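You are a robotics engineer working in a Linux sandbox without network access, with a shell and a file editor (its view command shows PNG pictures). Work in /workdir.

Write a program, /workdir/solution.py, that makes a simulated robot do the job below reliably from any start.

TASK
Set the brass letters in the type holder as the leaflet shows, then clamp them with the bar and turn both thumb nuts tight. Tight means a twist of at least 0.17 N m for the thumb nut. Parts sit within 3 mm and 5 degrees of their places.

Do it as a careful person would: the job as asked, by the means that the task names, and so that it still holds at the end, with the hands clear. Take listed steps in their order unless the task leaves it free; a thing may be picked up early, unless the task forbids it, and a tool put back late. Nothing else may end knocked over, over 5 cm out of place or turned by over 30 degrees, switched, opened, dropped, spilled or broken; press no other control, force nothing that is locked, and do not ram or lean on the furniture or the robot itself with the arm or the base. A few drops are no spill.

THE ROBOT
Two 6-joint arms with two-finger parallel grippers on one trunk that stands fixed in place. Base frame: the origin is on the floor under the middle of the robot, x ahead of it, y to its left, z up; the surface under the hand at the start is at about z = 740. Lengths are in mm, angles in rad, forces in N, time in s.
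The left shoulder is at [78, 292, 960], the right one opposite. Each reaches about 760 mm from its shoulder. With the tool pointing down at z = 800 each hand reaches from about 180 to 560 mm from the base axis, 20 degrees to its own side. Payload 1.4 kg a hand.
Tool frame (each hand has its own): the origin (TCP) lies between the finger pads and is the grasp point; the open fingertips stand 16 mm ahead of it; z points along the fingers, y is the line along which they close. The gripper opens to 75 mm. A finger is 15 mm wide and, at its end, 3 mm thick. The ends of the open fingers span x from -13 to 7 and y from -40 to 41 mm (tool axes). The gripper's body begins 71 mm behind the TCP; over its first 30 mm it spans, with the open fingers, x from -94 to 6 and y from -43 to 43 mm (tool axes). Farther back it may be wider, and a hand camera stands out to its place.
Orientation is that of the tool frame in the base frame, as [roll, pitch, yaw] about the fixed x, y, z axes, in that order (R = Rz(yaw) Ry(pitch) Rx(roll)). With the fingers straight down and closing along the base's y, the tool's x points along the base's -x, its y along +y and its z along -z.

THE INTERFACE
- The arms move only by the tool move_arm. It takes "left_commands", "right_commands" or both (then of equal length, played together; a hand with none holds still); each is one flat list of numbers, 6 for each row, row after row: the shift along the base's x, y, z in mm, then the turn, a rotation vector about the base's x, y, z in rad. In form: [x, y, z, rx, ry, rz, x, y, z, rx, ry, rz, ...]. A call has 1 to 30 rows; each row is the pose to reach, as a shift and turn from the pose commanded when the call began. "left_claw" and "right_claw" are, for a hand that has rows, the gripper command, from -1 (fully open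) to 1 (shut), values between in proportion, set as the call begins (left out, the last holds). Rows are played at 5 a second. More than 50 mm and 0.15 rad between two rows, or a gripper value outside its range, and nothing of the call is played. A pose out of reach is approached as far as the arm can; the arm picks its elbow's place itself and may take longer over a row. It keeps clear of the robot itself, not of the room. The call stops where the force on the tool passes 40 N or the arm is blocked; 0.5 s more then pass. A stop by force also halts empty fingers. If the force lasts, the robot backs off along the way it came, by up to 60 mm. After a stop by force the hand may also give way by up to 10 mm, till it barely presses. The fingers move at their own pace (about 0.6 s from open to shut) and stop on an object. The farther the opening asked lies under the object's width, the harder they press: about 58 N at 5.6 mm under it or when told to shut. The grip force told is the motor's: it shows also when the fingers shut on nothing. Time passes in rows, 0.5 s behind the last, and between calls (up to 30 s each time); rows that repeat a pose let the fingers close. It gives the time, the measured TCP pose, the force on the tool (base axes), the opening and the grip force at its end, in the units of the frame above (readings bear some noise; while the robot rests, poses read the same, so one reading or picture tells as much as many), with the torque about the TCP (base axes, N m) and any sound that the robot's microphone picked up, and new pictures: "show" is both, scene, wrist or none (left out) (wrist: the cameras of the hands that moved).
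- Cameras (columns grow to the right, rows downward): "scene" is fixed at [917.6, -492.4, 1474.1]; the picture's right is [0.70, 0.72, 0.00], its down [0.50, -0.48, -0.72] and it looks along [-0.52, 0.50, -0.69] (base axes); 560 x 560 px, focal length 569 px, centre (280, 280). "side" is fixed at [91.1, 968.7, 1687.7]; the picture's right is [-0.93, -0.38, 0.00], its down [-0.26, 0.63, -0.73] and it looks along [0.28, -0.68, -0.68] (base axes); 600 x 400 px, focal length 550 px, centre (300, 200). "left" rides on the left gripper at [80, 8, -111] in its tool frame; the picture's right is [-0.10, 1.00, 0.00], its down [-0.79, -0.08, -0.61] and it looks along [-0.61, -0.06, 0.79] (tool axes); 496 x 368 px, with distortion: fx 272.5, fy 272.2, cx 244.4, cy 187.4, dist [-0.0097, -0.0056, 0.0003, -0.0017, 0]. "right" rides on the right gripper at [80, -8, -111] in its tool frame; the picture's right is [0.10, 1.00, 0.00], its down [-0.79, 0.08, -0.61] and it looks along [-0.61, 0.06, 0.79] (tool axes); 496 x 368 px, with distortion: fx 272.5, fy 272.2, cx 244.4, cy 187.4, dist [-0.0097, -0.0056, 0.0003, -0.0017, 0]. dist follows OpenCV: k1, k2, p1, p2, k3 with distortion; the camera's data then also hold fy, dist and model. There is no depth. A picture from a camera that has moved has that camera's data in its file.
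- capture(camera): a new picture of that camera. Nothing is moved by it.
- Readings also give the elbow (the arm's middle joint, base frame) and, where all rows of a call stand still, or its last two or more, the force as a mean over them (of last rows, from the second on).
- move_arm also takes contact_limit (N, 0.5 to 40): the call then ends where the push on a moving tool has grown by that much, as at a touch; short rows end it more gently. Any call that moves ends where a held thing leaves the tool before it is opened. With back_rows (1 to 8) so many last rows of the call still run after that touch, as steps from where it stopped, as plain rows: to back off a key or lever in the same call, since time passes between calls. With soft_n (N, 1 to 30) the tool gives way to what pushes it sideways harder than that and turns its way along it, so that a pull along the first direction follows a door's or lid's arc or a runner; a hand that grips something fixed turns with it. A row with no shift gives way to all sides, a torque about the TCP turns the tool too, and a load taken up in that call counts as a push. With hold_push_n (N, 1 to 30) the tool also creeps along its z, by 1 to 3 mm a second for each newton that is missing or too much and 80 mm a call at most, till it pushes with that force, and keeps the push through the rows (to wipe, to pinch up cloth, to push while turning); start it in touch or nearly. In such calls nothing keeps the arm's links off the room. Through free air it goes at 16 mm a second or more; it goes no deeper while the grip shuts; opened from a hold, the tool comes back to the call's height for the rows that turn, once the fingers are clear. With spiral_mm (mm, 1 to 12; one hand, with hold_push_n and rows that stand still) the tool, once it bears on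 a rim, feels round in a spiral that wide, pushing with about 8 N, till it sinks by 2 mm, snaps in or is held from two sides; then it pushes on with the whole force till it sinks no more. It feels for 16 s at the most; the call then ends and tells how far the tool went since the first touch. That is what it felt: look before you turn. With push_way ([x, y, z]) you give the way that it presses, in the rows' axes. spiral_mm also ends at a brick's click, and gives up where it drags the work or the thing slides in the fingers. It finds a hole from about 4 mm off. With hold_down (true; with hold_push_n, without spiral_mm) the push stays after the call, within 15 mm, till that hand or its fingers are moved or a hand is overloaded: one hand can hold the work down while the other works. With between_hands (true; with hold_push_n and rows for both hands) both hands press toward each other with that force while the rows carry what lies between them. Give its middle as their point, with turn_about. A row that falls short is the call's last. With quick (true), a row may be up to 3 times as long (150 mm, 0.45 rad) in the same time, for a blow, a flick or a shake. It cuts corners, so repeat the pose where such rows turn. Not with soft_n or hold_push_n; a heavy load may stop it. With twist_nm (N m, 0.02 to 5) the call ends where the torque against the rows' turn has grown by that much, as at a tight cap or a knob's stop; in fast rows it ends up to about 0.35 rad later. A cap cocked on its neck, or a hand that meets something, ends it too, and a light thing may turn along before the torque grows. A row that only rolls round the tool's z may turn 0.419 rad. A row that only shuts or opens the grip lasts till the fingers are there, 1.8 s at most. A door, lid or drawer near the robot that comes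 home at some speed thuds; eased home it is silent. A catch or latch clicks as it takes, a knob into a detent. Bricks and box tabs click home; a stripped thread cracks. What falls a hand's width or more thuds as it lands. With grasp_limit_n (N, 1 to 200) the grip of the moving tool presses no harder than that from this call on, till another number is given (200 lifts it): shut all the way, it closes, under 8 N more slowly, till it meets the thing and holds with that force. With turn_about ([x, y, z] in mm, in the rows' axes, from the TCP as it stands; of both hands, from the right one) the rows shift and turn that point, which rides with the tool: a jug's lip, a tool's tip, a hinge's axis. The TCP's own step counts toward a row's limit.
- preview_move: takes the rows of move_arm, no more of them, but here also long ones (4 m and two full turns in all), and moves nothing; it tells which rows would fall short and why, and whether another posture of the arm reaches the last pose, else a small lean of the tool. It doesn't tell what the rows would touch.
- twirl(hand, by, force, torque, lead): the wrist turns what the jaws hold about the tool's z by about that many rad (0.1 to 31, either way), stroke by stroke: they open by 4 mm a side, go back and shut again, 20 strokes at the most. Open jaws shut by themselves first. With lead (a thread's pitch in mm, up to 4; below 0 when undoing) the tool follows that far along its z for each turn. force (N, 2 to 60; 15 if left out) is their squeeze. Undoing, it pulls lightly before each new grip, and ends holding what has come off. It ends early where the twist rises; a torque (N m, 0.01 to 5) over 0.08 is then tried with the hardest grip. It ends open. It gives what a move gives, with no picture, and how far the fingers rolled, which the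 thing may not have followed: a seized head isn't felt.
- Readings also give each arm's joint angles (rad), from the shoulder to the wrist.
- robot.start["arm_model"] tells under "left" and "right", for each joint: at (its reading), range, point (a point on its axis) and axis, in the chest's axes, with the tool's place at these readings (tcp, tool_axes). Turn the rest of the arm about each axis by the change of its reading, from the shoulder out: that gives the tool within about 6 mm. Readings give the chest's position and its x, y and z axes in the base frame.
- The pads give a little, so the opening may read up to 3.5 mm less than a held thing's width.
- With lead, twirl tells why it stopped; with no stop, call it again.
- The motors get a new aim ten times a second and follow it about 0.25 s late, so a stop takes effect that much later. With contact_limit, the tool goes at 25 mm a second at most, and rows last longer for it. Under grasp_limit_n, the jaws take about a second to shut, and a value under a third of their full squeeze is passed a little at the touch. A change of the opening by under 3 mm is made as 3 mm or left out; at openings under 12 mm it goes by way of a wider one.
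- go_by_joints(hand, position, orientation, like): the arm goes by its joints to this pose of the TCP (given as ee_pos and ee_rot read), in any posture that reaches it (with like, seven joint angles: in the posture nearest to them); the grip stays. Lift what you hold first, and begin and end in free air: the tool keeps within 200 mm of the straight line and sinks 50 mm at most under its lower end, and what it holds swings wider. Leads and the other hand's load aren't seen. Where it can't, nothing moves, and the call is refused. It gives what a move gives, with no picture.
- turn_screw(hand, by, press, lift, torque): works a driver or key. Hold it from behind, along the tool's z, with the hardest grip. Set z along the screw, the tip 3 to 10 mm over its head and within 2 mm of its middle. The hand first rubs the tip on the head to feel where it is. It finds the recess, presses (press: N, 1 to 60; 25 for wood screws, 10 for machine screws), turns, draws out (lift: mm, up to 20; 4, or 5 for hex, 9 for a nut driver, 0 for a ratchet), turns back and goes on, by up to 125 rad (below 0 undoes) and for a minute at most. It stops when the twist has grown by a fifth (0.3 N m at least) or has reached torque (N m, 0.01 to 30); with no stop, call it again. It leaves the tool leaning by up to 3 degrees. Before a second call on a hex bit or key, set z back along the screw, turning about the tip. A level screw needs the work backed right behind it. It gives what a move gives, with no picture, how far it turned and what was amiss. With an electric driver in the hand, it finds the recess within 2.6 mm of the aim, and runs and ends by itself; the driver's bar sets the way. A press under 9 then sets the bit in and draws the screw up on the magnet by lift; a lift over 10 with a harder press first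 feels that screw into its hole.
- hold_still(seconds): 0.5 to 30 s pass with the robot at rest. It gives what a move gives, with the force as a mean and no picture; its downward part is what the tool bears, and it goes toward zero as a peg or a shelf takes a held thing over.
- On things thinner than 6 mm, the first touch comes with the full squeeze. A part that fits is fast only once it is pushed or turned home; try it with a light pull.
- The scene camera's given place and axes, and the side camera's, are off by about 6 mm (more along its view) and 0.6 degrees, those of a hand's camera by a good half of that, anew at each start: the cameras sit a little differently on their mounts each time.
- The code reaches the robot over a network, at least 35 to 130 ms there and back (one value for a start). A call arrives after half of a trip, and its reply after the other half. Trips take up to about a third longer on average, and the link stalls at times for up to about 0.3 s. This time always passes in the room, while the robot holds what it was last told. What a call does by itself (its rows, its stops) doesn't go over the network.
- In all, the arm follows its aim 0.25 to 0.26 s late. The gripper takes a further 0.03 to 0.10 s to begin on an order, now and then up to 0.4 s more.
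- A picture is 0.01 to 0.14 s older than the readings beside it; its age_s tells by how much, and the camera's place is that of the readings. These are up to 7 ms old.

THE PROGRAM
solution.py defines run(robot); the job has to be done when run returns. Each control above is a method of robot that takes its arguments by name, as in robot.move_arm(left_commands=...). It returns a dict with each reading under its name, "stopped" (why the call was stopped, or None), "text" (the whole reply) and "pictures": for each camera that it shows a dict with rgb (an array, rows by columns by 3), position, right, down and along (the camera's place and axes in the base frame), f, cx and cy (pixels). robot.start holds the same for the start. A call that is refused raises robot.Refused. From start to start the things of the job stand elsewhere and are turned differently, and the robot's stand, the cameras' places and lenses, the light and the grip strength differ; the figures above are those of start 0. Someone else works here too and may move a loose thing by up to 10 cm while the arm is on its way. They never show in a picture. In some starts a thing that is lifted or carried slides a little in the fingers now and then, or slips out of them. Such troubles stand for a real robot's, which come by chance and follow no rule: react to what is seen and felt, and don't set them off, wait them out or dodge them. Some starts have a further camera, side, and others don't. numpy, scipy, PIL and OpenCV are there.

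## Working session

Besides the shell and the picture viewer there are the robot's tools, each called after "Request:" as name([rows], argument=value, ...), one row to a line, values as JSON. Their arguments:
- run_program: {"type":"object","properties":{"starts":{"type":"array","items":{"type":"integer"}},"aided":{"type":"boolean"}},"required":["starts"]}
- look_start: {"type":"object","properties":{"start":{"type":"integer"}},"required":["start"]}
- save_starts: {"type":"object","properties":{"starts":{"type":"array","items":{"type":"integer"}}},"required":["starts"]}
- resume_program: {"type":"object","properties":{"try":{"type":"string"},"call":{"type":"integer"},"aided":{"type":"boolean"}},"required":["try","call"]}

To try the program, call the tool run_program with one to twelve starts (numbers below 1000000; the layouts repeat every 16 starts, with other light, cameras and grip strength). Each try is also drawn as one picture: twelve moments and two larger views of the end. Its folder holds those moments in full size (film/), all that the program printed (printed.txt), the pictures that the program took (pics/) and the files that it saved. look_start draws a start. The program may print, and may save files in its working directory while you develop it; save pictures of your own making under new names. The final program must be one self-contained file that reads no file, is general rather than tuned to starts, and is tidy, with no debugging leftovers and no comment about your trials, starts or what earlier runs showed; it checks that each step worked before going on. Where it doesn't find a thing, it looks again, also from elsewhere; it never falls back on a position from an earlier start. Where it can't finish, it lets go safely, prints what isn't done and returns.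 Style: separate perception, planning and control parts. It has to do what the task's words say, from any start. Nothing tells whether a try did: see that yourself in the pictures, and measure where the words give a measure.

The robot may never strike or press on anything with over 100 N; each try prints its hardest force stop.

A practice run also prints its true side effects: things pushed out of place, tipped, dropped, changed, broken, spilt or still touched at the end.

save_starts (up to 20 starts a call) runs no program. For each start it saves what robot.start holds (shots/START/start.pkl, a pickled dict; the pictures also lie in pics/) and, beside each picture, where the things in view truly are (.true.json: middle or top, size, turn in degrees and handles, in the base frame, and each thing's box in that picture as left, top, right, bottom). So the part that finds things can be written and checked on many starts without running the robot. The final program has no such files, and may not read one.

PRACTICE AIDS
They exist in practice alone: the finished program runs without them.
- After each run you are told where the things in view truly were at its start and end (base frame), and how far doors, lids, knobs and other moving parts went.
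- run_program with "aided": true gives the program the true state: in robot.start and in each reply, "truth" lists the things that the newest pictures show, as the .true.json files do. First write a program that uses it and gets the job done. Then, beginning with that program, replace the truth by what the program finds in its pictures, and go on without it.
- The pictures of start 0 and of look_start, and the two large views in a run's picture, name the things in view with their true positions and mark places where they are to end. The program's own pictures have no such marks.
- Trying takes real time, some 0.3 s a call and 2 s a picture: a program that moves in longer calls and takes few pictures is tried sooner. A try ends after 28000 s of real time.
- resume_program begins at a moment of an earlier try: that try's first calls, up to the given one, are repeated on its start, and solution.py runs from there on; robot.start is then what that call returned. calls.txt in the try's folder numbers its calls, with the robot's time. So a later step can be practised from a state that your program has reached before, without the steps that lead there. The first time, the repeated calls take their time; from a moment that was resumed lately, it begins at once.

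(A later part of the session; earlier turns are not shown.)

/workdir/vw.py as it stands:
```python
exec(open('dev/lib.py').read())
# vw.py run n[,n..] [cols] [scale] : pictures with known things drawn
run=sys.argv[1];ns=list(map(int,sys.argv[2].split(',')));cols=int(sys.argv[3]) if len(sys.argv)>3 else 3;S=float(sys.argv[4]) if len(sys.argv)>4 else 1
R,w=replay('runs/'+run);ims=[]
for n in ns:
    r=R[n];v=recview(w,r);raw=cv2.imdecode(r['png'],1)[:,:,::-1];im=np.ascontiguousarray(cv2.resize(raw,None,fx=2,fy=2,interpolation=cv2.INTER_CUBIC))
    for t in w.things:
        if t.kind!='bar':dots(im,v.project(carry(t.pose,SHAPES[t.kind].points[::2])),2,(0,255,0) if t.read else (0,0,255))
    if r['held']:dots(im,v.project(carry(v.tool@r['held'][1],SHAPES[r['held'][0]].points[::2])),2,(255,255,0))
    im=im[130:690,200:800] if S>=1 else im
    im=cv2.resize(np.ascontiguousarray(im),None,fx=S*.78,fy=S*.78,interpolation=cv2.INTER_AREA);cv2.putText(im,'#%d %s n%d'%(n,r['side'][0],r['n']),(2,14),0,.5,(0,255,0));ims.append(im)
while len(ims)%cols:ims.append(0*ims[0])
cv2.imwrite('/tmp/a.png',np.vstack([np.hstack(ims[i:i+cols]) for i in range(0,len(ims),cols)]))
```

```bash
cd /workdir && cat src/45_world.py
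```

```text
# ======================================================================================
# Perception: keeping track of the parts
# ======================================================================================


@dataclass(eq=False)
class Thing:
    """A loose part. While its face has not been read, its kind is a guess from its outline."""

    kind: str
    pose: np.ndarray
    read: bool = False
    sure: bool = False  # its face was read in a close and clear view
    grain: float = 9.0  # mm a pixel in the view that gave its pose
    seen: int = 0  # the number of the view that last showed it
    looks: int = 0
    done: bool = False
    views: list = field(default_factory=list)
    barred: list = field(default_factory=list)  # hands and grasps that failed on it where it is
    votes: dict = field(default_factory=dict)  # for each letter, what the views so far say for it

    @property
    def middle(self):
        return carry(self.pose, SHAPES[self.kind].middle)

    @property
    def upright(self):
        return self.pose[2, 2] > 0.99

    @property
    def leans(self):
        return (RESTS[:, 2, :3] @ self.pose[2, :3]).max() < 0.99

    @property
    def lead(self):
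        """How much more speaks for its letter than for any other."""
        return min([self.votes.get(self.kind, 0) - vote for kind, vote in self.votes.items() if kind != self.kind], default=0)

    def distrust(self):
        self.sure, self.votes = False, {}

    def solids(self):
        return [box(self.pose, low, high) for low, high in SHAPES[self.kind].boxes]


class World:
    """What the program believes about the table."""

    def __init__(self, start):
        self.chains = {side: Chain(start, side) for side in SIDES}
        mounts = {}
        for side in SIDES:
            turn = Rotation.from_euler("xyz", start[f"{side}_ee_rot"]).as_rotvec()
            mounts[side] = inv(pose(start[f"{side}_ee_pos"], turn)) @ camera_pose(start["pictures"][side])
        self.calibration = Calibration(self.chains, mounts)
        self.things = []
        self.views = 0
        self.lost = None  # where a part last went missing
        self.doubt = False  # a part that was set may have been upset since

    @property
    def holder(self):
        return self.calibration.fixture(0)

    @property
    def bench(self):
        """The frame in which the table and the leaflet are known."""
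        return self.holder if self.calibration.home is None else self.calibration.home

    def pieces(self):
        return [piece for thing in self.things for piece in pieces_of(thing.kind, thing.pose)]

    def walls(self):
        """The tall things that stand still."""
        return robot_solids(self.chains) + (leaflet_solids(self.bench) if self.calibration.known[0] else [])

    def space(self, without=(), holder=True):
        solids = self.walls()
        if self.calibration.known[0] and holder:
            solids.append(box(self.holder, (-HOLDER_HALF[0], -HOLDER_HALF[1], 0), (*HOLDER_HALF, SPINE)))
            solids += [box(self.holder, (-3, y - 3, 0), (3, y + 3, STUD_TOP)) for y in (-STUD_Y, STUD_Y)]
        for index in (1, 2):
            if self.calibration.known[index]:
                solids.append(box(self.calibration.fixture(index), (*np.negative(TRAY_HALF), 0), (*TRAY_HALF, FELT - TABLE)))
        if self.calibration.known[2]:
            solids += [box(self.calibration.fixture(2), (x - 6, -100, 0), (x + 6, -50, 16)) for x in (-60, 60)]
        return Space(solids + [solid for thing in self.things if thing not in without for solid in thing.solids()])

    def grounds(self, point):
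        """The heights of the level tops that a part with its middle over this point may rest on."""
        local = abs(carry(inv(self.holder), point))[:2]
        if (local < HOLDER_HALF).all():
            return [TABLE + FLOOR, TABLE + RAIL] if local[1] < ROWS[0][2] else [TABLE + RAIL]
        for index in (1, 2):
            local = abs(carry(inv(self.calibration.fixture(index)), point))[:2]
            if self.calibration.known[index] and (local < TRAY_HALF).all():
                return [FELT]
        return [TABLE]

    def may_lean(self, point):
        """Whether there is anything round a point for a nut to lean on."""
        ring = point + carry(spin(Z, np.arange(12) * np.pi / 6), 17 * X)
        ring[:, 2] = min(self.grounds(spot)[0] for spot in ring) + 4
        own = [thing for thing in self.things if norm((thing.middle - point)[:2]) < 14]
        return self.space(own).clearance(np.eye(4), np.c_[ring, np.zeros(12)]) < 3

    def on_table(self, points):
        local = carry(inv(self.bench), points)
        behind = (local[..., 0] > 146) & (abs(local[..., 1] + 38) < 215)
        return (local[..., 0] > -235) & (local[..., 0] < 260) & (abs(local[..., 1]) < 560) & ~behind

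    def in_sight(self, view, point):
        """Whether a point lies over the table, with no wall between it and the camera."""
        for place, half in self.walls():
            eye, end = carry(inv(place), np.array([view.eye, point]))
            enter, leave = passage(eye[None], end - eye, -half, half)
            if max(enter[0], 0) < min(leave[0], 1):
                return False
        return bool(self.on_table(point))

    def masks(self, view, point, thing=None):
        """The pixels that other things hide in front of a point, and those that they take up at all."""
        others = [other for other in self.things if other is not thing and other.kind != "lump"
                  and (other.kind == "bar" or unit(other.middle - view.eye) @ unit(point - view.eye) > 0.9)]
        nearer = [other for other in others if other.kind != "bar"
                  and norm((other.middle - view.eye)[:2]) < norm((point - view.eye)[:2])]
        paint = lambda things, grow: view.paint([p for t in things for p in pieces_of(t.kind, t.pose)], grow)
        return view.hidden | paint(nearer, 0), view.hidden | paint(others, 2)

    def lower(self, view, kind, place, height):
        """Move a part along the line of sight till its lowest corner is at this height."""
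        ray = carry(place, SHAPES[kind].middle * (1, 1, 1.6)) - view.eye
        return shifted(place, ray * (height - carry(place, SHAPES[kind].corners)[:, 2].min()) / min(ray[2], -1.0))

    def refine(self, view, kind, place, masks, face=True):
        """Fit a part freely; if it then nearly rests on a level top, make it rest there."""
        fit = fit_part(view, kind, place, FREE, masks, face=face)
        ups = RESTS[:, 2, :3] @ fit.pose[:3, :3].T
        up = ups[np.argmax(ups[:, 2])]
        low = carry(fit.pose, SHAPES[kind].corners)[:, 2].min()
        vague = 1 + 2 * (kind == "nut")  # a disc tells little of its distance and its tilt
        if up[2] < np.cos((7 + 3 * vague) * DEG) and (kind != "nut" or self.may_lean(place[:3, 3])):
            for height in (TABLE, FELT):  # it leans on something, with its lowest corner on the ground
                laid = self.lower(view, kind, fit.pose, height)
                foot = min(carry(laid, SHAPES[kind].corners), key=lambda corner: corner[2])
                if abs(height - low) < 6 * vague ** 1.4 and height in self.grounds(foot):
                    fit.pose = laid
                    break
            return fit
        centre = pose(SHAPES[kind].middle * (1, 1, 1.6))
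        place = nudge(fit.pose @ centre, np.r_[0, 0, 0, np.cross(up, Z)]) @ inv(centre)
        for height in sorted((TABLE, TABLE + FLOOR, FELT, TABLE + RAIL), key=lambda height: abs(height - low)):
            laid = self.lower(view, kind, place, height)
            close = abs(height - low) < 0.03 * vague * norm(laid[:3, 3] - view.eye) + 2
            if close and height in self.grounds(carry(laid, SHAPES[kind].middle)):
                return fit_part(view, kind, laid, LEVEL, masks, (2, 2, 2), face)
        return fit

    def read(self, view, faces, reach, turns, masks, kinds=tuple(WIDTHS), least=0.935, votes=None):
        """The best fit of a glyph or a nut near any of these poses of a face; None if nothing fits.

        One letter may pass for another in a single view. With votes, the letter must be the best in all views together.
        """
        guesses = [guess for place in faces if face_sight(view, place)[0] > 0.35
                   for guess in read_face(view, place, reach, kinds, turns, masks[0])[:4] if guess[1] > 0.55]
        fits = [self.refine(view, kind, place, masks) for kind, _, place in guesses]

        def holds(fit):  # a clear glyph needs no outline, and a clear outline makes up for a dull glyph
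            if fit.kind == "nut":
                return fit.face > least and not fit.outline < 0.45
            if fit.outline < 0.15:
                return fit.face > min(least + 0.2, 0.99 if fit.kind == "I" else 0.97)
            return fit.face > least - 0.04 * (fit.outline > 0.7 and self.grain(view, fit.pose) < 1.25)

        scores = {kind: max([0] + [evidence(kind, fit.face) for fit in fits if fit.kind == kind and fit.face > 0])
                  for kind in kinds}
        fits = [fit for fit in fits if holds(fit) and cover(view, fit.kind, fit.pose, masks)[0] > 0.15]
        if fits and votes is not None:
            votes.update({kind: votes.get(kind, 0) + max(scores[kind] - max(scores.values()), -6) for kind in kinds})
            fits = [fit for fit in fits if fit.kind == max(votes, key=votes.get)]
        return max(fits, key=lambda fit: evidence(fit.kind, fit.face), default=None)

    def guess(self, view, thing, masks):
        """The lying block or tilted nut whose outline agrees best with all close views of a thing."""
        ground = self.grounds(thing.middle)[-1]
        laid = lambda kind, rest, yaws, z=ground: [
            (kind, place) for place in resting(kind, spin(Z, np.multiply(yaws, DEG)) @ rest, thing.middle, z)]
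        lying = [guess for kind in "ILTV" for rest in RESTS[[1, 3]] for guess in laid(kind, rest, range(0, 360, 15))]
        on_face = [guess for kind in "ILTV" for guess in laid(kind, RESTS[5], range(0, 180, 20))]
        nuts = laid("nut", RESTS[0], [0]) + laid("nut", RESTS[1], range(0, 180, 20))
        if self.may_lean(thing.middle):
            nuts += [guess for tilt in (22, 38) for guess in laid("nut", spin(X, tilt * DEG), range(0, 360, 30), TABLE)]
        guesses = [(thing.kind, thing.pose)] * (thing.kind != "lump") + match_outlines(view, lying, 14, masks[1])[:7]
        flip = lambda kind, place: nudge(place @ pose(SHAPES[kind].middle), np.pi * np.eye(6)[5]) @ pose(-SHAPES[kind].middle)
        guesses += [(kind, flip(kind, place)) for kind, place in guesses[:4]]
        guesses += match_outlines(view, on_face, 14, masks[1])[:2] + match_outlines(view, nuts, 14, masks[1])[:5]
        thing.views = thing.views[-3:] + [view]
        all_masks, scored = [self.masks(seen, thing.middle, thing) for seen in thing.views], []
        for kind, place in guesses:
            scores = []
            for seen, seen_masks in zip(thing.views, all_masks):
                fit = fit_part(seen, kind, place, LEVEL, seen_masks, (4, 2, 2), face=False)
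                scores.append(agreement(seen, fit, seen_masks))
                place = fit.pose
            scored.append((np.mean(scores), kind, place))
        return sorted(scored, key=lambda entry: -entry[0])

    def identify(self, view, thing):
        """Try to tell what an unread thing is."""
        masks, ground = self.masks(view, thing.middle, thing), self.grounds(thing.middle)[-1]
        under = lambda height: pose(view.on_level(view.project(thing.middle), ground + 0.6 * height) * (1, 1, 0) + ground * Z)
        fit = self.read(view, [under(NUT_HEIGHT)], 14, [0], masks, ("nut",))
        fit = fit or self.read(view, [under(TYPE_HEIGHT)], 18, np.arange(0, 360, 15) * DEG, masks, votes=thing.votes)
        if not fit and norm(thing.middle - view.eye) < 240:
            guesses = self.guess(view, thing, masks)
            ends = [place @ end for _, kind, place in guesses[:4] if kind != "nut" and abs(place[2, 2]) < 0.5
                    for end in (np.eye(4), pose(BODY_HEIGHT * Z, np.pi * X))]
            fit = self.read(view, ends, 8, np.arange(4) * np.pi / 2, masks, votes=thing.votes)
            nuts = [place for _, kind, place in guesses[:3] if kind == "nut"]
            fit = fit or self.read(view, nuts, 6, [0], masks, ("nut",))
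            score, thing.kind, thing.pose = guesses[0]
            if not fit and score > max([0.65] + [other + 0.12 for other, kind, _ in guesses if kind != "nut"]):
                fit = self.refine(view, "nut", thing.pose, masks, face=False)  # no block is that round
            if score < 0.5:
                thing.kind, thing.pose = "lump", resting("lump", RESTS[0], thing.middle, ground)
        if fit:
            self.take(thing, view, fit)

    def take(self, thing, view, fit):
        flipped = fit.kind in REVERSIBLE and fit.pose[:3, 0] @ thing.pose[:3, 0] < 0
        thing.kind, thing.pose, thing.read, thing.views = fit.kind, fit.pose @ spin(Z, np.pi * flipped), True, []
        thing.grain, thing.seen = self.grain(view, fit.pose), self.views
        thing.sure |= thing.grain < 1.1 and fit.face > 0.96

    @staticmethod
    def grain(view, place):
        return norm(place[:3, 3] - view.eye) / view.focal[0] / max(face_sight(view, place)[0], 0.3) ** 0.5

    def follow(self, view, thing):
        """Check a known thing against a view. Tells whether it is still there."""
        masks = self.masks(view, thing.middle, thing)
        inside, _, showing = cover(view, thing.kind, thing.pose, masks)
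        if showing < 0.8:
            return True
        if inside < 0.08:
            return False
        if thing.done:
            return True
        if not thing.read:
            self.identify(view, thing)
            thing.seen = self.views
            return True
        grain, cosine = self.grain(view, thing.pose), face_sight(view, thing.pose)[0]
        if cosine > 0.4 and grain < 1.3:
            block, fit = thing.kind in WIDTHS, None
            if block and thing.lead < 9:
                fit = self.read(view, [thing.pose], 6, [0, np.pi], masks, votes=thing.votes)
            fit = fit or self.read(view, [thing.pose], 6, [0], masks, (thing.kind,), 0.68 if block and thing.sure else 0.935)
            better = fit and fit.kind != thing.kind or grain < max(1.3 * thing.grain, 0.8)
            if fit and fit.face > 0.85 and (better or norm(fit.pose[:3, 3] - thing.pose[:3, 3]) > 5):
                self.take(thing, view, fit)
            if fit or block:
                return bool(fit) or showing < 0.97 or cosine < 0.6
        if (thing.kind == "nut" or not thing.upright) and norm(thing.middle - view.eye) < 220:
            fit = self.refine(view, thing.kind, thing.pose, masks, face=False)
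            if fit.outline > 0.55:
                thing.pose, thing.seen = fit.pose, self.views
            return not fit.outline < 0.25
        return True

    def discover(self, view):
        """Add the brass in a view that no known thing explains."""
        tried = []
        rims = view.paint([carry(self.calibration.fixture(index), rim) for index in (1, 2) for rim in TRAY_RIMS], 2)
        for _ in range(20):
            known = view.paint(self.pieces() + tried, 4)
            loose = ((view.brass > 0.6) & ~view.glare & (known == 0) & (view.hidden == 0)).astype(np.uint8)
            loose = cv2.morphologyEx(cv2.morphologyEx(loose, cv2.MORPH_OPEN, np.ones((2, 2))), cv2.MORPH_CLOSE, np.ones((5, 5)))
            depth = cv2.distanceTransform(np.pad(loose, 1), cv2.DIST_L2, 3)[1:-1, 1:-1]
            count, labels, stats, centres = cv2.connectedComponentsWithStats(loose)
            blobs = []
            for label in range(1, count):
                own = depth * (labels == label)
                core = np.argwhere(own > 0.7 * own.max())[:, ::-1]
                pixel = core[np.argmin(norm(core - centres[label]))]
                point = view.on_level(pixel, TABLE + 18)
                scale = norm(point - view.eye) / view.focal[0]
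                if (own.max() * scale > 4.5 and 130 < stats[label, 4] * scale ** 2 < 5000 and scale < 1.35
                        and rims[labels == label].mean() < 0.85  # bright wood is nearly as yellow as brass
                        and unit(view.eye - point)[2] > 0.55 and self.in_sight(view, point)):
                    blobs.append((scale, point))
            blobs = [blob for blob in blobs if all(norm((blob[1] - thing.middle)[:2]) > 14 for thing in self.things)]
            if not blobs:
                return
            point = min(blobs, key=lambda blob: blob[0])[1]
            thing = Thing("lump", resting("lump", RESTS[0], point, self.grounds(point)[-1]), seen=self.views)
            tried += pieces_of(thing.kind, thing.pose)
            self.things.append(thing)
            self.identify(view, thing)
            self.merge(thing)
            if thing in self.things:
                tried.pop()

    def find_bar(self, views):
        """Search views for a bright strip with the bar's outline."""
        steel = lambda rgb: np.minimum(rgb.min(-1), 170) / 170 * ~is_blue(rgb)
        on_tray = lambda points: (abs(carry(inv(self.calibration.fixture(2)), points)[..., :2]) < TRAY_HALF).all(-1)
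        masks = [view.hidden for view in views]
        for near, height in ((on_tray, FELT + 8), (self.on_table, FELT), (self.on_table, TABLE + RAIL + 12)):
            tried = []
            for _ in range(3):
                fresh = lambda points: near(points) & np.all([depth_in(points, solid) > 0 for solid in tried], 0)
                found, _ = find_patch(views, steel, np.array(BAR_HALF), height + BAR_HEIGHT, 3.0, fresh, range(0, 180, 3))
                place = pose((*found[:2], height), found[2] * Z)
                tried.append(box(place, (-25, -160, -50), (25, 160, 50)))
                place = fit_edges(views, masks, BAR_SIDES, place, [9, 0, 6, 0.03, 0.003, 0.06], (12, 8, 5))[0]
                fit = fit_bar(views, masks, place, [3, 0, 3, 0.01, 0.001, 0.02], 2, 40)
                if fit.outline > 0.66 and not fit.face < 0.2:
                    self.things = [thing for thing in self.things if thing.kind != "bar"] + [Thing("bar", fit.pose, True)]
                    return self.things[-1]
        return None

    def follow_bar(self, view, bar):
        """Check the bar against a view. Tells whether it is still there."""
        mask = view.hidden | view.paint([piece for thing in self.things if thing is not bar and thing.middle[2] > bar.middle[2]
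                                         for piece in pieces_of(thing.kind, thing.pose)], 1)
        if view.shows(view.project(carry(bar.pose, BAR_SIDES.points)), mask).mean() < 0.35:
            return True
        return not fit_bar([view], [mask], bar.pose, [2, 0, 2, 0.005, 0.001, 0.02], 7, 0).outline < 0.4

    def holes(self, bar):
        """Where the bar's holes are in the holder, the right one first."""
        holes = carry(inv(self.holder) @ bar.pose, STUDS)
        return holes[np.argsort(holes[:, 1])]

    def locate_bar(self, bar, holes):
        """Place the bar by where its holes were seen. Tells whether that fits."""
        if any(hole is None for hole in holes) or abs(norm(holes[1] - holes[0]) - 2 * STUD_Y) > 5:
            return False
        for hole in holes:
            by_stud = norm((carry(self.holder, STUDS) - hole)[:, :2]).min() < 20
            levels = TABLE + np.array([BAR_SEAT, STUD_TOP] if by_stud else [0, FELT - TABLE, RAIL, FLOOR + TYPE_HEIGHT])
            level = levels[np.argmin(abs(levels - hole[2]))]
            hole[2] = level if abs(level - hole[2]) < 5 else hole[2]
        bar.pose = bar_between(*holes)
        return True

    def nut_height(self, view, end):
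        """The height of the underside of a nut on a stud; None if the view shows no nut there."""
        masks, spread = (view.hidden, view.hidden), np.diag([0.5, 0.5, 5, 0, 0, 0])
        fits = [fit_part(view, "nut", self.holder @ pose(STUDS[end] + height * Z), spread, masks, (5, 3, 2, 2), False)
                for height in np.arange(CLAMPED - 2, STUD_TOP + 2, 3)]
        fit = max(fits, key=lambda fit: agreement(view, fit, masks))
        return fit.pose[2, 3] - TABLE if agreement(view, fit, masks) > 0.5 else None

    def find_held(self, view, thing):
        """Where a held part sits between the fingers; None if it does not show.

        The picture tells little along the line of sight, so the grasp is trusted unless the part has clearly slid.
        """
        axes, masks = np.kron(np.eye(2), view.tool[:3, :3]), (view.hidden, view.hidden)
        snug = axes * [0.8, 0.3, 0.8, 0.006, 0.015, 0.006]
        slid = np.c_[axes * [1.5, 0.3, 1.5, 0.006, 0.08, 0.006], axes[:, [0, 2]] @ axes[2, [0, 2]] * 4]
        if thing.kind == "bar":
            fit = fit_bar([view], [view.hidden], thing.pose, [0.3, 0, 1, 0.03, 0.003, 0.006], 0, 20)
            return fit if fit.outline > 0.5 else None
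        if not thing.read:
            return None
        if thing.kind == "nut":  # in the hand's shadow its bore hardly shows
            fits = [fit_part(view, "nut", thing.pose, snug, masks, (5, 3, 2, 2), False)]
            fits += [fit_part(view, "nut", shifted(thing.pose, -drop * Z), slid, masks, (5, 3, 2, 2), False) for drop in (0, 5)]
            fit = max(fits, key=lambda fit: agreement(view, fit, masks) + 0.15 * (fit is fits[0]))
            return fit if fit.outline > 0.25 and cover(view, "nut", fit.pose, masks)[0] > 0.6 else None
        shows = lambda fit: fit.face > 0.88 or (fit.outline > 0.4 and not fit.face < 0.7)
        fit = fit_part(view, thing.kind, thing.pose, snug, masks, (5, 3, 2, 2))
        if shows(fit) and norm(gap(fit.pose, thing.pose)[:3]) < 2.5:
            return fit
        starts = [thing.pose]
        if face_sight(view, thing.pose)[0] > 0.35:
            starts.append(read_face(view, thing.pose, 9, (thing.kind,), [0], view.hidden)[0][2])
        fits = [fit_part(view, thing.kind, start, slid, masks, (8, 5, 3, 2, 2)) for start in starts]
        fit = max(fits, key=lambda fit: np.nan_to_num(fit.face) + 0.1 * np.nan_to_num(fit.outline))
        return fit if shows(fit) else None

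    def pinpoint(self, view, thing):
        """A thing's pose as it stands to the camera of this view, trusting the picture more than the heights."""
        if thing.kind == "bar":
            fit = fit_bar([view], [view.hidden], thing.pose, [2, 0, 0, 0, 0, 0.007], 4, 6)
            return fit.pose if fit.outline > 0.6 else thing.pose
        masks = self.masks(view, thing.middle, thing)
        fit = fit_part(view, thing.kind, thing.pose, np.diag([4, 4, 1.5, 0.01, 0.01, 0.08]), masks, (3, 2, 2),
                       thing.read and thing.kind != "nut")
        return fit.pose if fit.face > 0.8 or fit.outline > 0.5 else thing.pose

    def surplus(self, thing):
        """Whether more blocks bear this one's letter than the kit has."""
        return sum(other.read and other.kind == thing.kind for other in self.things) > KIT.count(thing.kind)

    def on_holder(self, thing):
        """Whether a part reaches over the holder, or stands hard by its slots."""
        points = abs(carry(inv(self.holder) @ thing.pose, SHAPES[thing.kind].points))
        return bool((points[:, :2] < np.add(HOLDER_HALF, (4, 0))).all(1).any())

    def stud_under(self, thing):
        """The end at whose stud a part seems to sit; None if it is at neither."""
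        near = norm(carry(inv(self.holder), thing.middle) - STUDS - THREAD_TOP * Z) < 25
        return int(np.argmax(near)) if near.any() else None

    def stands(self, view, kind, place):
        """Whether a view shows this letter, rather than any other, within the tolerance of this pose."""
        if face_sight(view, place)[0] < 0.6:
            return False
        guesses = read_face(view, place, 6, tuple(WIDTHS), [0, np.pi], view.hidden)
        rivals = [guess for guess in guesses[:2] if guess[0] != kind]
        fit, *others = [fit_part(view, letter, found, LEVEL, (view.hidden, 1 + view.hidden), (2, 2, 2))
                        for letter, _, found in read_face(view, place, 6, (kind,), [0], view.hidden) + rivals]
        if any(evidence(other.kind, other.face) > evidence(kind, fit.face) + 2 for other in others):
            return False
        error = gap(fit.pose, place)
        return fit.face > 0.85 and norm(error[:3]) < 2.8 and norm(error[3:]) < 5 * DEG

    def crowded(self, place, kind):
        """Whether a part at this pose would meet another."""
        points = carry(place, SHAPES[kind].points)
        return any(depth_in(points, solid).min() < 4 for thing in self.things for solid in thing.solids())

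    def settled(self, thing):
        """The pose to which a part falls that was let go on an edge."""
        turn = shifted(thing.pose, -thing.pose[:3, 3])
        if thing.kind == "nut":
            return resting("nut", RESTS[0], thing.middle, self.grounds(thing.middle)[0])
        ups = RESTS[:, 2, :3] @ turn[:3, :3].T
        axis = np.cross(ups[np.argmax(ups[:, 2])], Z)
        fallen = thing.middle + 17 * np.cross(axis, Z)
        return resting(thing.kind, spin(unit(axis), np.arcsin(norm(axis))) @ turn, fallen, self.grounds(fallen)[0])

    def merge(self, thing):
        """Of things that take up the same place, keep one that is set, or else this one."""
        clashes = lambda a, b: b.kind != "bar" and norm(a.middle - b.middle) < (23 if "lump" in (a.kind, b.kind) else 13)
        if any(other.done and clashes(thing, other) for other in self.things):
            self.things.remove(thing)
        else:
            reach = lambda other: 22 if other.kind == "lump" and thing.read else 11
            self.things = [other for other in self.things if other is thing or other.done or other.kind == "bar"
                           or norm((other.middle - thing.middle)[:2]) > reach(other)]

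    def observe(self, view):
        """Bring the things up to date with a view."""
        self.views += 1
        for thing in sorted(self.things, key=lambda thing: (not thing.read, norm(thing.middle - view.eye))):
            near = norm(thing.middle - view.eye) < 370 and unit(view.eye - thing.middle)[2] > 0.35
            if thing not in self.things or not near or thing.kind == "bar" and (thing.done or self.on_holder(thing)):
                continue
            if view.shows(view.project(thing.middle)) and self.in_sight(view, thing.middle):
                there = self.follow_bar(view, thing) if thing.kind == "bar" else self.follow(view, thing)
                if thing.done:
                    self.doubt |= not there
                elif not there:
                    self.things.remove(thing)
                    self.lost = thing.middle if thing.read else self.lost
                elif thing.seen == self.views:
                    self.merge(thing)
        self.discover(view)
```

```bash
cd /workdir && cat src/35_fit.py; python vw.py 037_start30 146,147,148,151,152,154 3 1.0
```

```text
# ======================================================================================
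# Perception: reading and fitting single parts
# ======================================================================================


def pieces_of(kind, place):
    return [carry(place, piece) for piece in SHAPES[kind].pieces]


@lru_cache(maxsize=4000)
def draw_face(kind, slant, blur):
    """The top and the walls of a face's relief as seen aslant, and the grid on which they are given."""
    slant, top = np.array(slant), ink(kind)
    level, relief = (NUT_HEIGHT, 0.0) if kind == "nut" else (TYPE_HEIGHT, TYPE_HEIGHT - BODY_HEIGHT)
    walls = np.max([np.roll(top, np.round(slant * relief * k / 3 / GRAIN).astype(int), (0, 1)) for k in range(4)], 0)
    span = np.arange(-12, 13) * GRAIN / blur
    offsets = grid(span, span)
    kernel = np.exp(-0.5 * ((offsets @ inv(np.eye(2) + np.outer(slant, slant))) * offsets).sum(1))
    drawn = cv2.filter2D(np.dstack([top, walls - top]), -1, (kernel / kernel.sum()).reshape(len(span), -1))
    half = (7.5, 7.5) if kind == "nut" else (BODY_DEPTH / 2 - 1.4, WIDTHS[kind] / 2 - 1.4)
    xs, ys = (3 * (np.arange(-int(h / CELL), int(h / CELL) + 1) + round(s * relief / CELL)) for h, s in zip(half, slant))
    drawn = drawn[np.ix_((xs + SHEET).clip(0, 2 * SHEET), (ys + SHEET).clip(0, 2 * SHEET))]
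    return drawn[..., 0], drawn[..., 1], grid(xs * GRAIN, ys * GRAIN, [level]).astype(np.float32)


def face_sight(view, place):
    """How a view sees the face of a part: the cosine, the slant, and the blur in mm."""
    sight = carry(inv(place), view.eye) - 25 * Z
    slant = np.round(10 * sight[:2] / max(sight[2], 0.25 * norm(sight))) / 10
    return unit(sight)[2], tuple(slant), round(0.95 * norm(sight) / view.focal[0], 1)


def evidence(kind, likeness):
    """How strongly a likeness speaks for a kind; a narrow glyph explains less than a wide one."""
    return -np.log(1.03 - max(likeness, 0) ** 2) * WIDTHS.get(kind, 18.0) ** 0.5


def read_face(view, place, reach, kinds, turns, hidden=None):
    """Search the plane of a face for glyphs. Gives for each kind its likeness and pose, the best first."""
    span = np.arange(-int((reach + 14) / CELL), int((reach + 14) / CELL) + 1) * CELL
    plane = grid(span, span, [NUT_HEIGHT if "nut" in kinds else TYPE_HEIGHT])
    best = {kind: (kind, -1.0, place) for kind in kinds}
    for frame in place @ spin(Z, np.asarray(turns, float)):
        pixels = view.project(carry(frame, plane))
        patch = view.sample(view.shine, pixels).reshape(len(span), -1)
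        unseen = cv2.blur((~view.shows(pixels, hidden)).reshape(patch.shape).astype(np.float32), (19, 19)) > 0.15
        for kind in kinds:
            top, walls, points = draw_face(kind, *face_sight(view, frame)[1:])
            score = cv2.matchTemplate(patch, top + 0.5 * walls, cv2.TM_CCOEFF_NORMED)
            i, j = np.array(top.shape) // 2
            xs, ys = span[i:-i] - points[:, 0].mean(), span[j:-j] - points[:, 1].mean()
            score[unseen[i:-i, j:-j] | (np.hypot(xs[:, None], ys) > reach)] = -1
            row, column = np.unravel_index(np.argmax(score), score.shape)
            if score[row, column] > best[kind][1]:
                best[kind] = kind, float(score[row, column]), frame @ pose((xs[row], ys[column], 0))
    return sorted(best.values(), key=lambda entry: -evidence(*entry[:2]))


def face_equations(view, kind, place, hidden):
    """The likeness of a face, and points on it with their misfits, slopes and weights; None if it is not seen."""
    cosine, slant, blur = face_sight(view, place)
    if cosine < 0.25:
        return None
    top, walls, local = draw_face(kind, slant, blur)
    blur /= cosine ** 0.5
    inset = np.c_[local[:, :2] - local[0, :2], local[-1, :2] - local[:, :2]]
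    rim = np.exp(-0.5 * ((inset + 0.5) / (blur + 0.2)) ** 2)  # stray light from the face's four edges
    points = carry(place, local)
    pixels = view.project(points)
    seen = view.shows(pixels, hidden)
    if seen.mean() < 0.65:
        return None
    top, walls, local, rim, points, pixels = (a[seen] for a in (top.ravel(), walls.ravel(), local, rim, points, pixels))
    values = view.sample(view.shine, pixels).astype(float)
    gains = np.linalg.lstsq(np.c_[top, walls, top ** 0, rim], values, rcond=1e-3)[0]
    shade = top + walls * np.clip(gains[1] / max(gains[0], 1), 0, 0.9)
    lit = np.c_[shade, top ** 0, shade[:, None] * local[:, :2]]
    model = lit @ np.linalg.lstsq(lit, values, rcond=1e-3)[0] if kind == "nut" else shade  # a nut's sheen is uneven
    likeness = float(np.corrcoef(model + 1e-4 * shade, values + 1e-4 * shade)[0, 1] * np.sign(gains[0]) ** (kind == "nut"))
    gradient = np.stack([view.sample(view.shine, pixels + d) - view.sample(view.shine, pixels - d)
                         for d in np.eye(2) / 2], -1)
    centre = carry(place, SHAPES[kind].middle)
    rows = np.einsum("ni,nij->nj", (gradient[:, None] @ view.slope(points))[:, 0], lever(points - centre))
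    basis = np.linalg.qr(np.c_[lit, rim])[0]
    rest, rows = values - basis @ (basis.T @ values), rows - basis @ (basis.T @ rows)
    noise = rest.std() + 1e-3
    return likeness, rest, rows, trust(rest, 4 * noise) * (0.25 / blur / noise) ** 2


def passage(origins, ways, low, high):
    """Where lines enter and leave a box; they miss it if they would leave before they enter."""
    ends = np.sort((np.array([low, high])[:, None] - origins) / (ways + 1e-9), 0)
    return ends[0].max(-1), ends[1].min(-1)


def silhouette(view, kind, place):
    """The edges along which a part stands out from its background."""
    shape = SHAPES[kind]
    sight = unit(carry(inv(place), view.eye) - shape.points)
    first, second = (sight * shape.first).sum(1), (sight * shape.second).sum(1)
    keep = first * second < 0
    if kind in WIDTHS:  # a block's face is dark, and brass behind brass shows no edge
        keep &= (shape.points[:, 2] < BODY_HEIGHT - 0.01) | (sight[:, 2] < 0)
    outward = unit(shape.first * abs(second)[:, None] + shape.second * abs(first)[:, None])
    if kind in WIDTHS:
        for low, high in shape.boxes:
            keep &= np.greater(*passage(shape.points + 0.5 * outward, sight, low, high))
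    return Outline(shape.points - 0.4 * outward, shape.along, outward, np.full(len(keep), BRASS))[keep].at(place)


@dataclass
class Fit:
    """A part's pose in a view, with how well its face and its outline agree there (NaN: not seen)."""

    kind: str
    pose: np.ndarray
    face: float
    outline: float


FREE = np.diag([6, 6, 6, 0.2, 0.2, 0.2])
LEVEL = np.diag([6, 6, 0, 0, 0, 0.2])


def fit_part(view, kind, place, spread, masks=(None, None), reaches=(4, 3, 2, 2, 2), face=True):
    """Refine a part's pose from its face and its outline.

    The columns of spread are the steps, about the part's middle, by which the pose may be off.
    The masks hold the pixels that cannot show the face, and those that cannot show the outline.
    """
    middle = pose(SHAPES[kind].middle)
    start, z = place @ middle, np.zeros(spread.shape[1])
    axis = np.r_[0, 0, 0, place[:3, 2]] * (kind == "nut")  # a nut's turn about its own axis does not show
    spread = spread - np.outer(axis, axis @ spread)
    for reach in reaches:
        outline = silhouette(view, kind, place)
        expected = view.shows(view.project(outline.points), masks[1]).sum()
        good, found, normal = view.trace(outline, reach, masks[1])
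        misfit, slope = view.misfit(outline.points[good], found[good], normal[good])
        rows = np.einsum("ni,nij->nj", slope, lever(outline.points[good] - carry(place, SHAPES[kind].middle)))
        parts = [(misfit, rows, trust(misfit, max(1.2, reach / 1.5)) / 1.5 ** 2)]
        glyph = face_equations(view, kind, place, masks[0]) if face else None
        residual, rows, weight = map(np.concatenate, zip(*parts, *([glyph[1:]] if glyph else [])))
        rows = rows @ spread
        z = z - np.linalg.solve(rows.T @ (rows * weight[:, None]) + np.eye(len(z)), rows.T @ (weight * residual) + z)
        place = nudge(start, spread @ z) @ inv(middle)
    share = trust(misfit, 2.0).sum() / expected if expected > 10 else np.nan
    return Fit(kind, place, glyph[0] if glyph else np.nan, share)


def cover(view, kind, place, masks):
    """How much of a part's picture is brass, how much of a band round it, and how much of it shows."""
    body = view.paint(pieces_of(kind, place))
    band = (cv2.dilate(body, np.ones((7, 7), np.uint8)) > body) & (masks[1] == 0)
    inside = (body > 0) & (masks[0] == 0)
    showing = view.shows(view.project(carry(place, SHAPES[kind].points)), masks[0]).mean()
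    return view.brass[inside].sum() / max(inside.sum(), 1), view.brass[band].sum() / max(band.sum(), 1), showing


def agreement(view, fit, masks):
    """How well the brass in a view agrees with a fit; a block's face is to be mostly dark."""
    face, glaring = 0 * view.hidden, 0.0
    if fit.kind in WIDTHS and face_sight(view, fit.pose)[0] > 0.15:
        face = view.paint([carry(fit.pose, grid([-9, 9], np.multiply([-0.5, 0.5], WIDTHS[fit.kind]), [BODY_HEIGHT]))])
        shown = face > masks[0]
        glaring = max(view.brass[shown].sum() / (shown.sum() + 30) - 0.65, 0)
    inside, round_it, _ = cover(view, fit.kind, fit.pose, (masks[0] | face, masks[1]))
    return (np.nan_to_num(fit.outline) + inside - round_it - glaring) / 2


def match_outlines(view, guesses, reach, blocked):
    """Shift each guess (kind, pose) over the table to where its picture covers the brass best; best first."""
    centre = view.project(carry(guesses[0][1], SHAPES[guesses[0][0]].middle))
    scale = view.focal[0] / norm(guesses[0][1][:3, 3] - view.eye)
    small, large = int(24 * scale) + 4, int((24 + reach) * scale) + 4
    window = lambda image, half: cv2.getRectSubPix(image, (2 * half + 1,) * 2, tuple(map(float, np.round(centre))))
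    votes = window(((2 * view.brass - 1) * (blocked == 0)).astype(np.float32), large)
    found = []
    for kind, place in guesses:
        body = window(view.paint(pieces_of(kind, place)), small)
        band = cv2.dilate(body, np.ones((5, 5), np.uint8)) - body
        score = cv2.matchTemplate(votes, (body - 0.5 * band).astype(np.float32), cv2.TM_CCORR)
        shift = np.array(np.unravel_index(np.argmax(score), score.shape))[::-1] - (large - small)
        middle = carry(place, SHAPES[kind].middle)
        found.append((score.max(), kind, shifted(place, view.on_level(view.project(middle) + shift, middle[2]) - middle)))
    return [entry[1:] for entry in sorted(found, key=lambda entry: -entry[0])]


def edge_support(views, masks, edges, shifts):
    """For each shift of some edges, how well those in the views run along them: up to 1, NaN if they are not seen."""
    total = count = 0
    for view, mask in zip(views, masks):
        outline = edges.seen_from(view.eye)
        pixels = view.project(outline.points + shifts[:, None])
        along = unit((view.slope(outline.points) @ outline.along[..., None])[..., 0])
        across, lengthwise = (norm(view.sample(view.rgb, pixels + way) - view.sample(view.rgb, pixels - way))
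                              for way in (along[:, ::-1] * (1, -1), along))
        seen = view.shows(pixels, mask)
        total, count = total + ((across - lengthwise) / (across + lengthwise + 15) * seen).sum(1), count + seen.sum(1)
    return np.where(count > 9, total / np.maximum(count, 0.4 * (edges.kind != STEEL_FOOT).sum()), np.nan)


def fit_edges(views, masks, edges, place, spread, reaches):
    """Refine the pose of a body's edges in several views at once. Gives it and the share of them that was found.

    The spread of the pose is given in the body's own axes.
    """
    z, start, spread = np.zeros(6), place, np.kron(np.eye(2), place[:3, :3]) * spread
    for reach in reaches:
        parts, expected = [], 0
        for view, mask in zip(views, masks):
            outline = edges.at(place).seen_from(view.eye)
            expected += view.shows(view.project(outline.points), mask).sum()
            good, found, normal = view.trace(outline, reach, mask)
            misfit, slope = view.misfit(outline.points[good], found[good], normal[good])
            parts.append((misfit, np.einsum("ni,nij->nj", slope, lever(outline.points[good] - place[:3, 3]))))
        misfit, rows = map(np.concatenate, zip(*parts))
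        rows, weight = rows @ spread, trust(misfit, max(1.0, reach / 1.5))
        z = z - np.linalg.solve(rows.T @ (rows * weight[:, None]) + np.eye(6), rows.T @ (weight * misfit) + z)
        place = nudge(start, spread @ z)
    return place, trust(misfit, 2.0).sum() / expected if expected > 20 else np.nan


def fit_bar(views, masks, place, spread, reach, slide):
    """Slide the bar across and along itself to where its sides, and its ends and holes show. These count as its face."""
    def slid(edges, way, span):
        shifts = np.outer(np.arange(-span, span + 0.1, 0.5), way)
        support = edge_support(views, masks, edges.at(place), shifts)
        best = np.argmax(np.nan_to_num(support) - 0.002 * norm(shifts))
        return shifted(place, shifts[best] * (support[best] > 0.3)), support[best]

    place = slid(BAR_SIDES, place[:3, 0], reach)[0]
    place, share = fit_edges(views, masks, BAR_SIDES, place, spread, (3, 3, 2, 2))
    place, support = slid(BAR_MARKS, place[:3, 1], slide)
    return Fit("bar", place, support, share)


def find_bar_end(views, place, hole):
    """Search views from two sides for one end of the bar, near where a pose has it. Gives its hole, or None."""
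    masks, middle = [view.hidden for view in views], pose(-hole)
    sides, marks = (edges[norm(edges.points - hole) < 30].at(middle) for edges in (BAR_SIDES, BAR_MARKS))
    place = place @ pose(hole)
    across = grid(np.arange(-18, 18.1, 0.75), [0], np.arange(-21, 21.1, 1.5)) @ place[:3, :3].T
    support = np.nan_to_num(edge_support(views, masks, sides.at(place), across))
    best = np.argsort(-support)[:40]
    along = np.outer(np.arange(-30, 30.1, 0.75), place[:3, 1])
    shifts = (across[best, None] + along).reshape(-1, 3)
    total = np.repeat(support[best], len(along)) + np.nan_to_num(edge_support(views, masks, marks.at(place), shifts))
    place = shifted(place, shifts[np.argmax(total)])
    place, share = fit_edges(views, masks, sides + marks, place, [1.5, 1.5, 2, 0.01, 0.01, 0.02], (2, 2, 2))
    DBG.append((total.max(), support.max(), share))
    return place[:3, 3] if total.max() > 0.9 and share > 0.7 else None
DBG=[]
```

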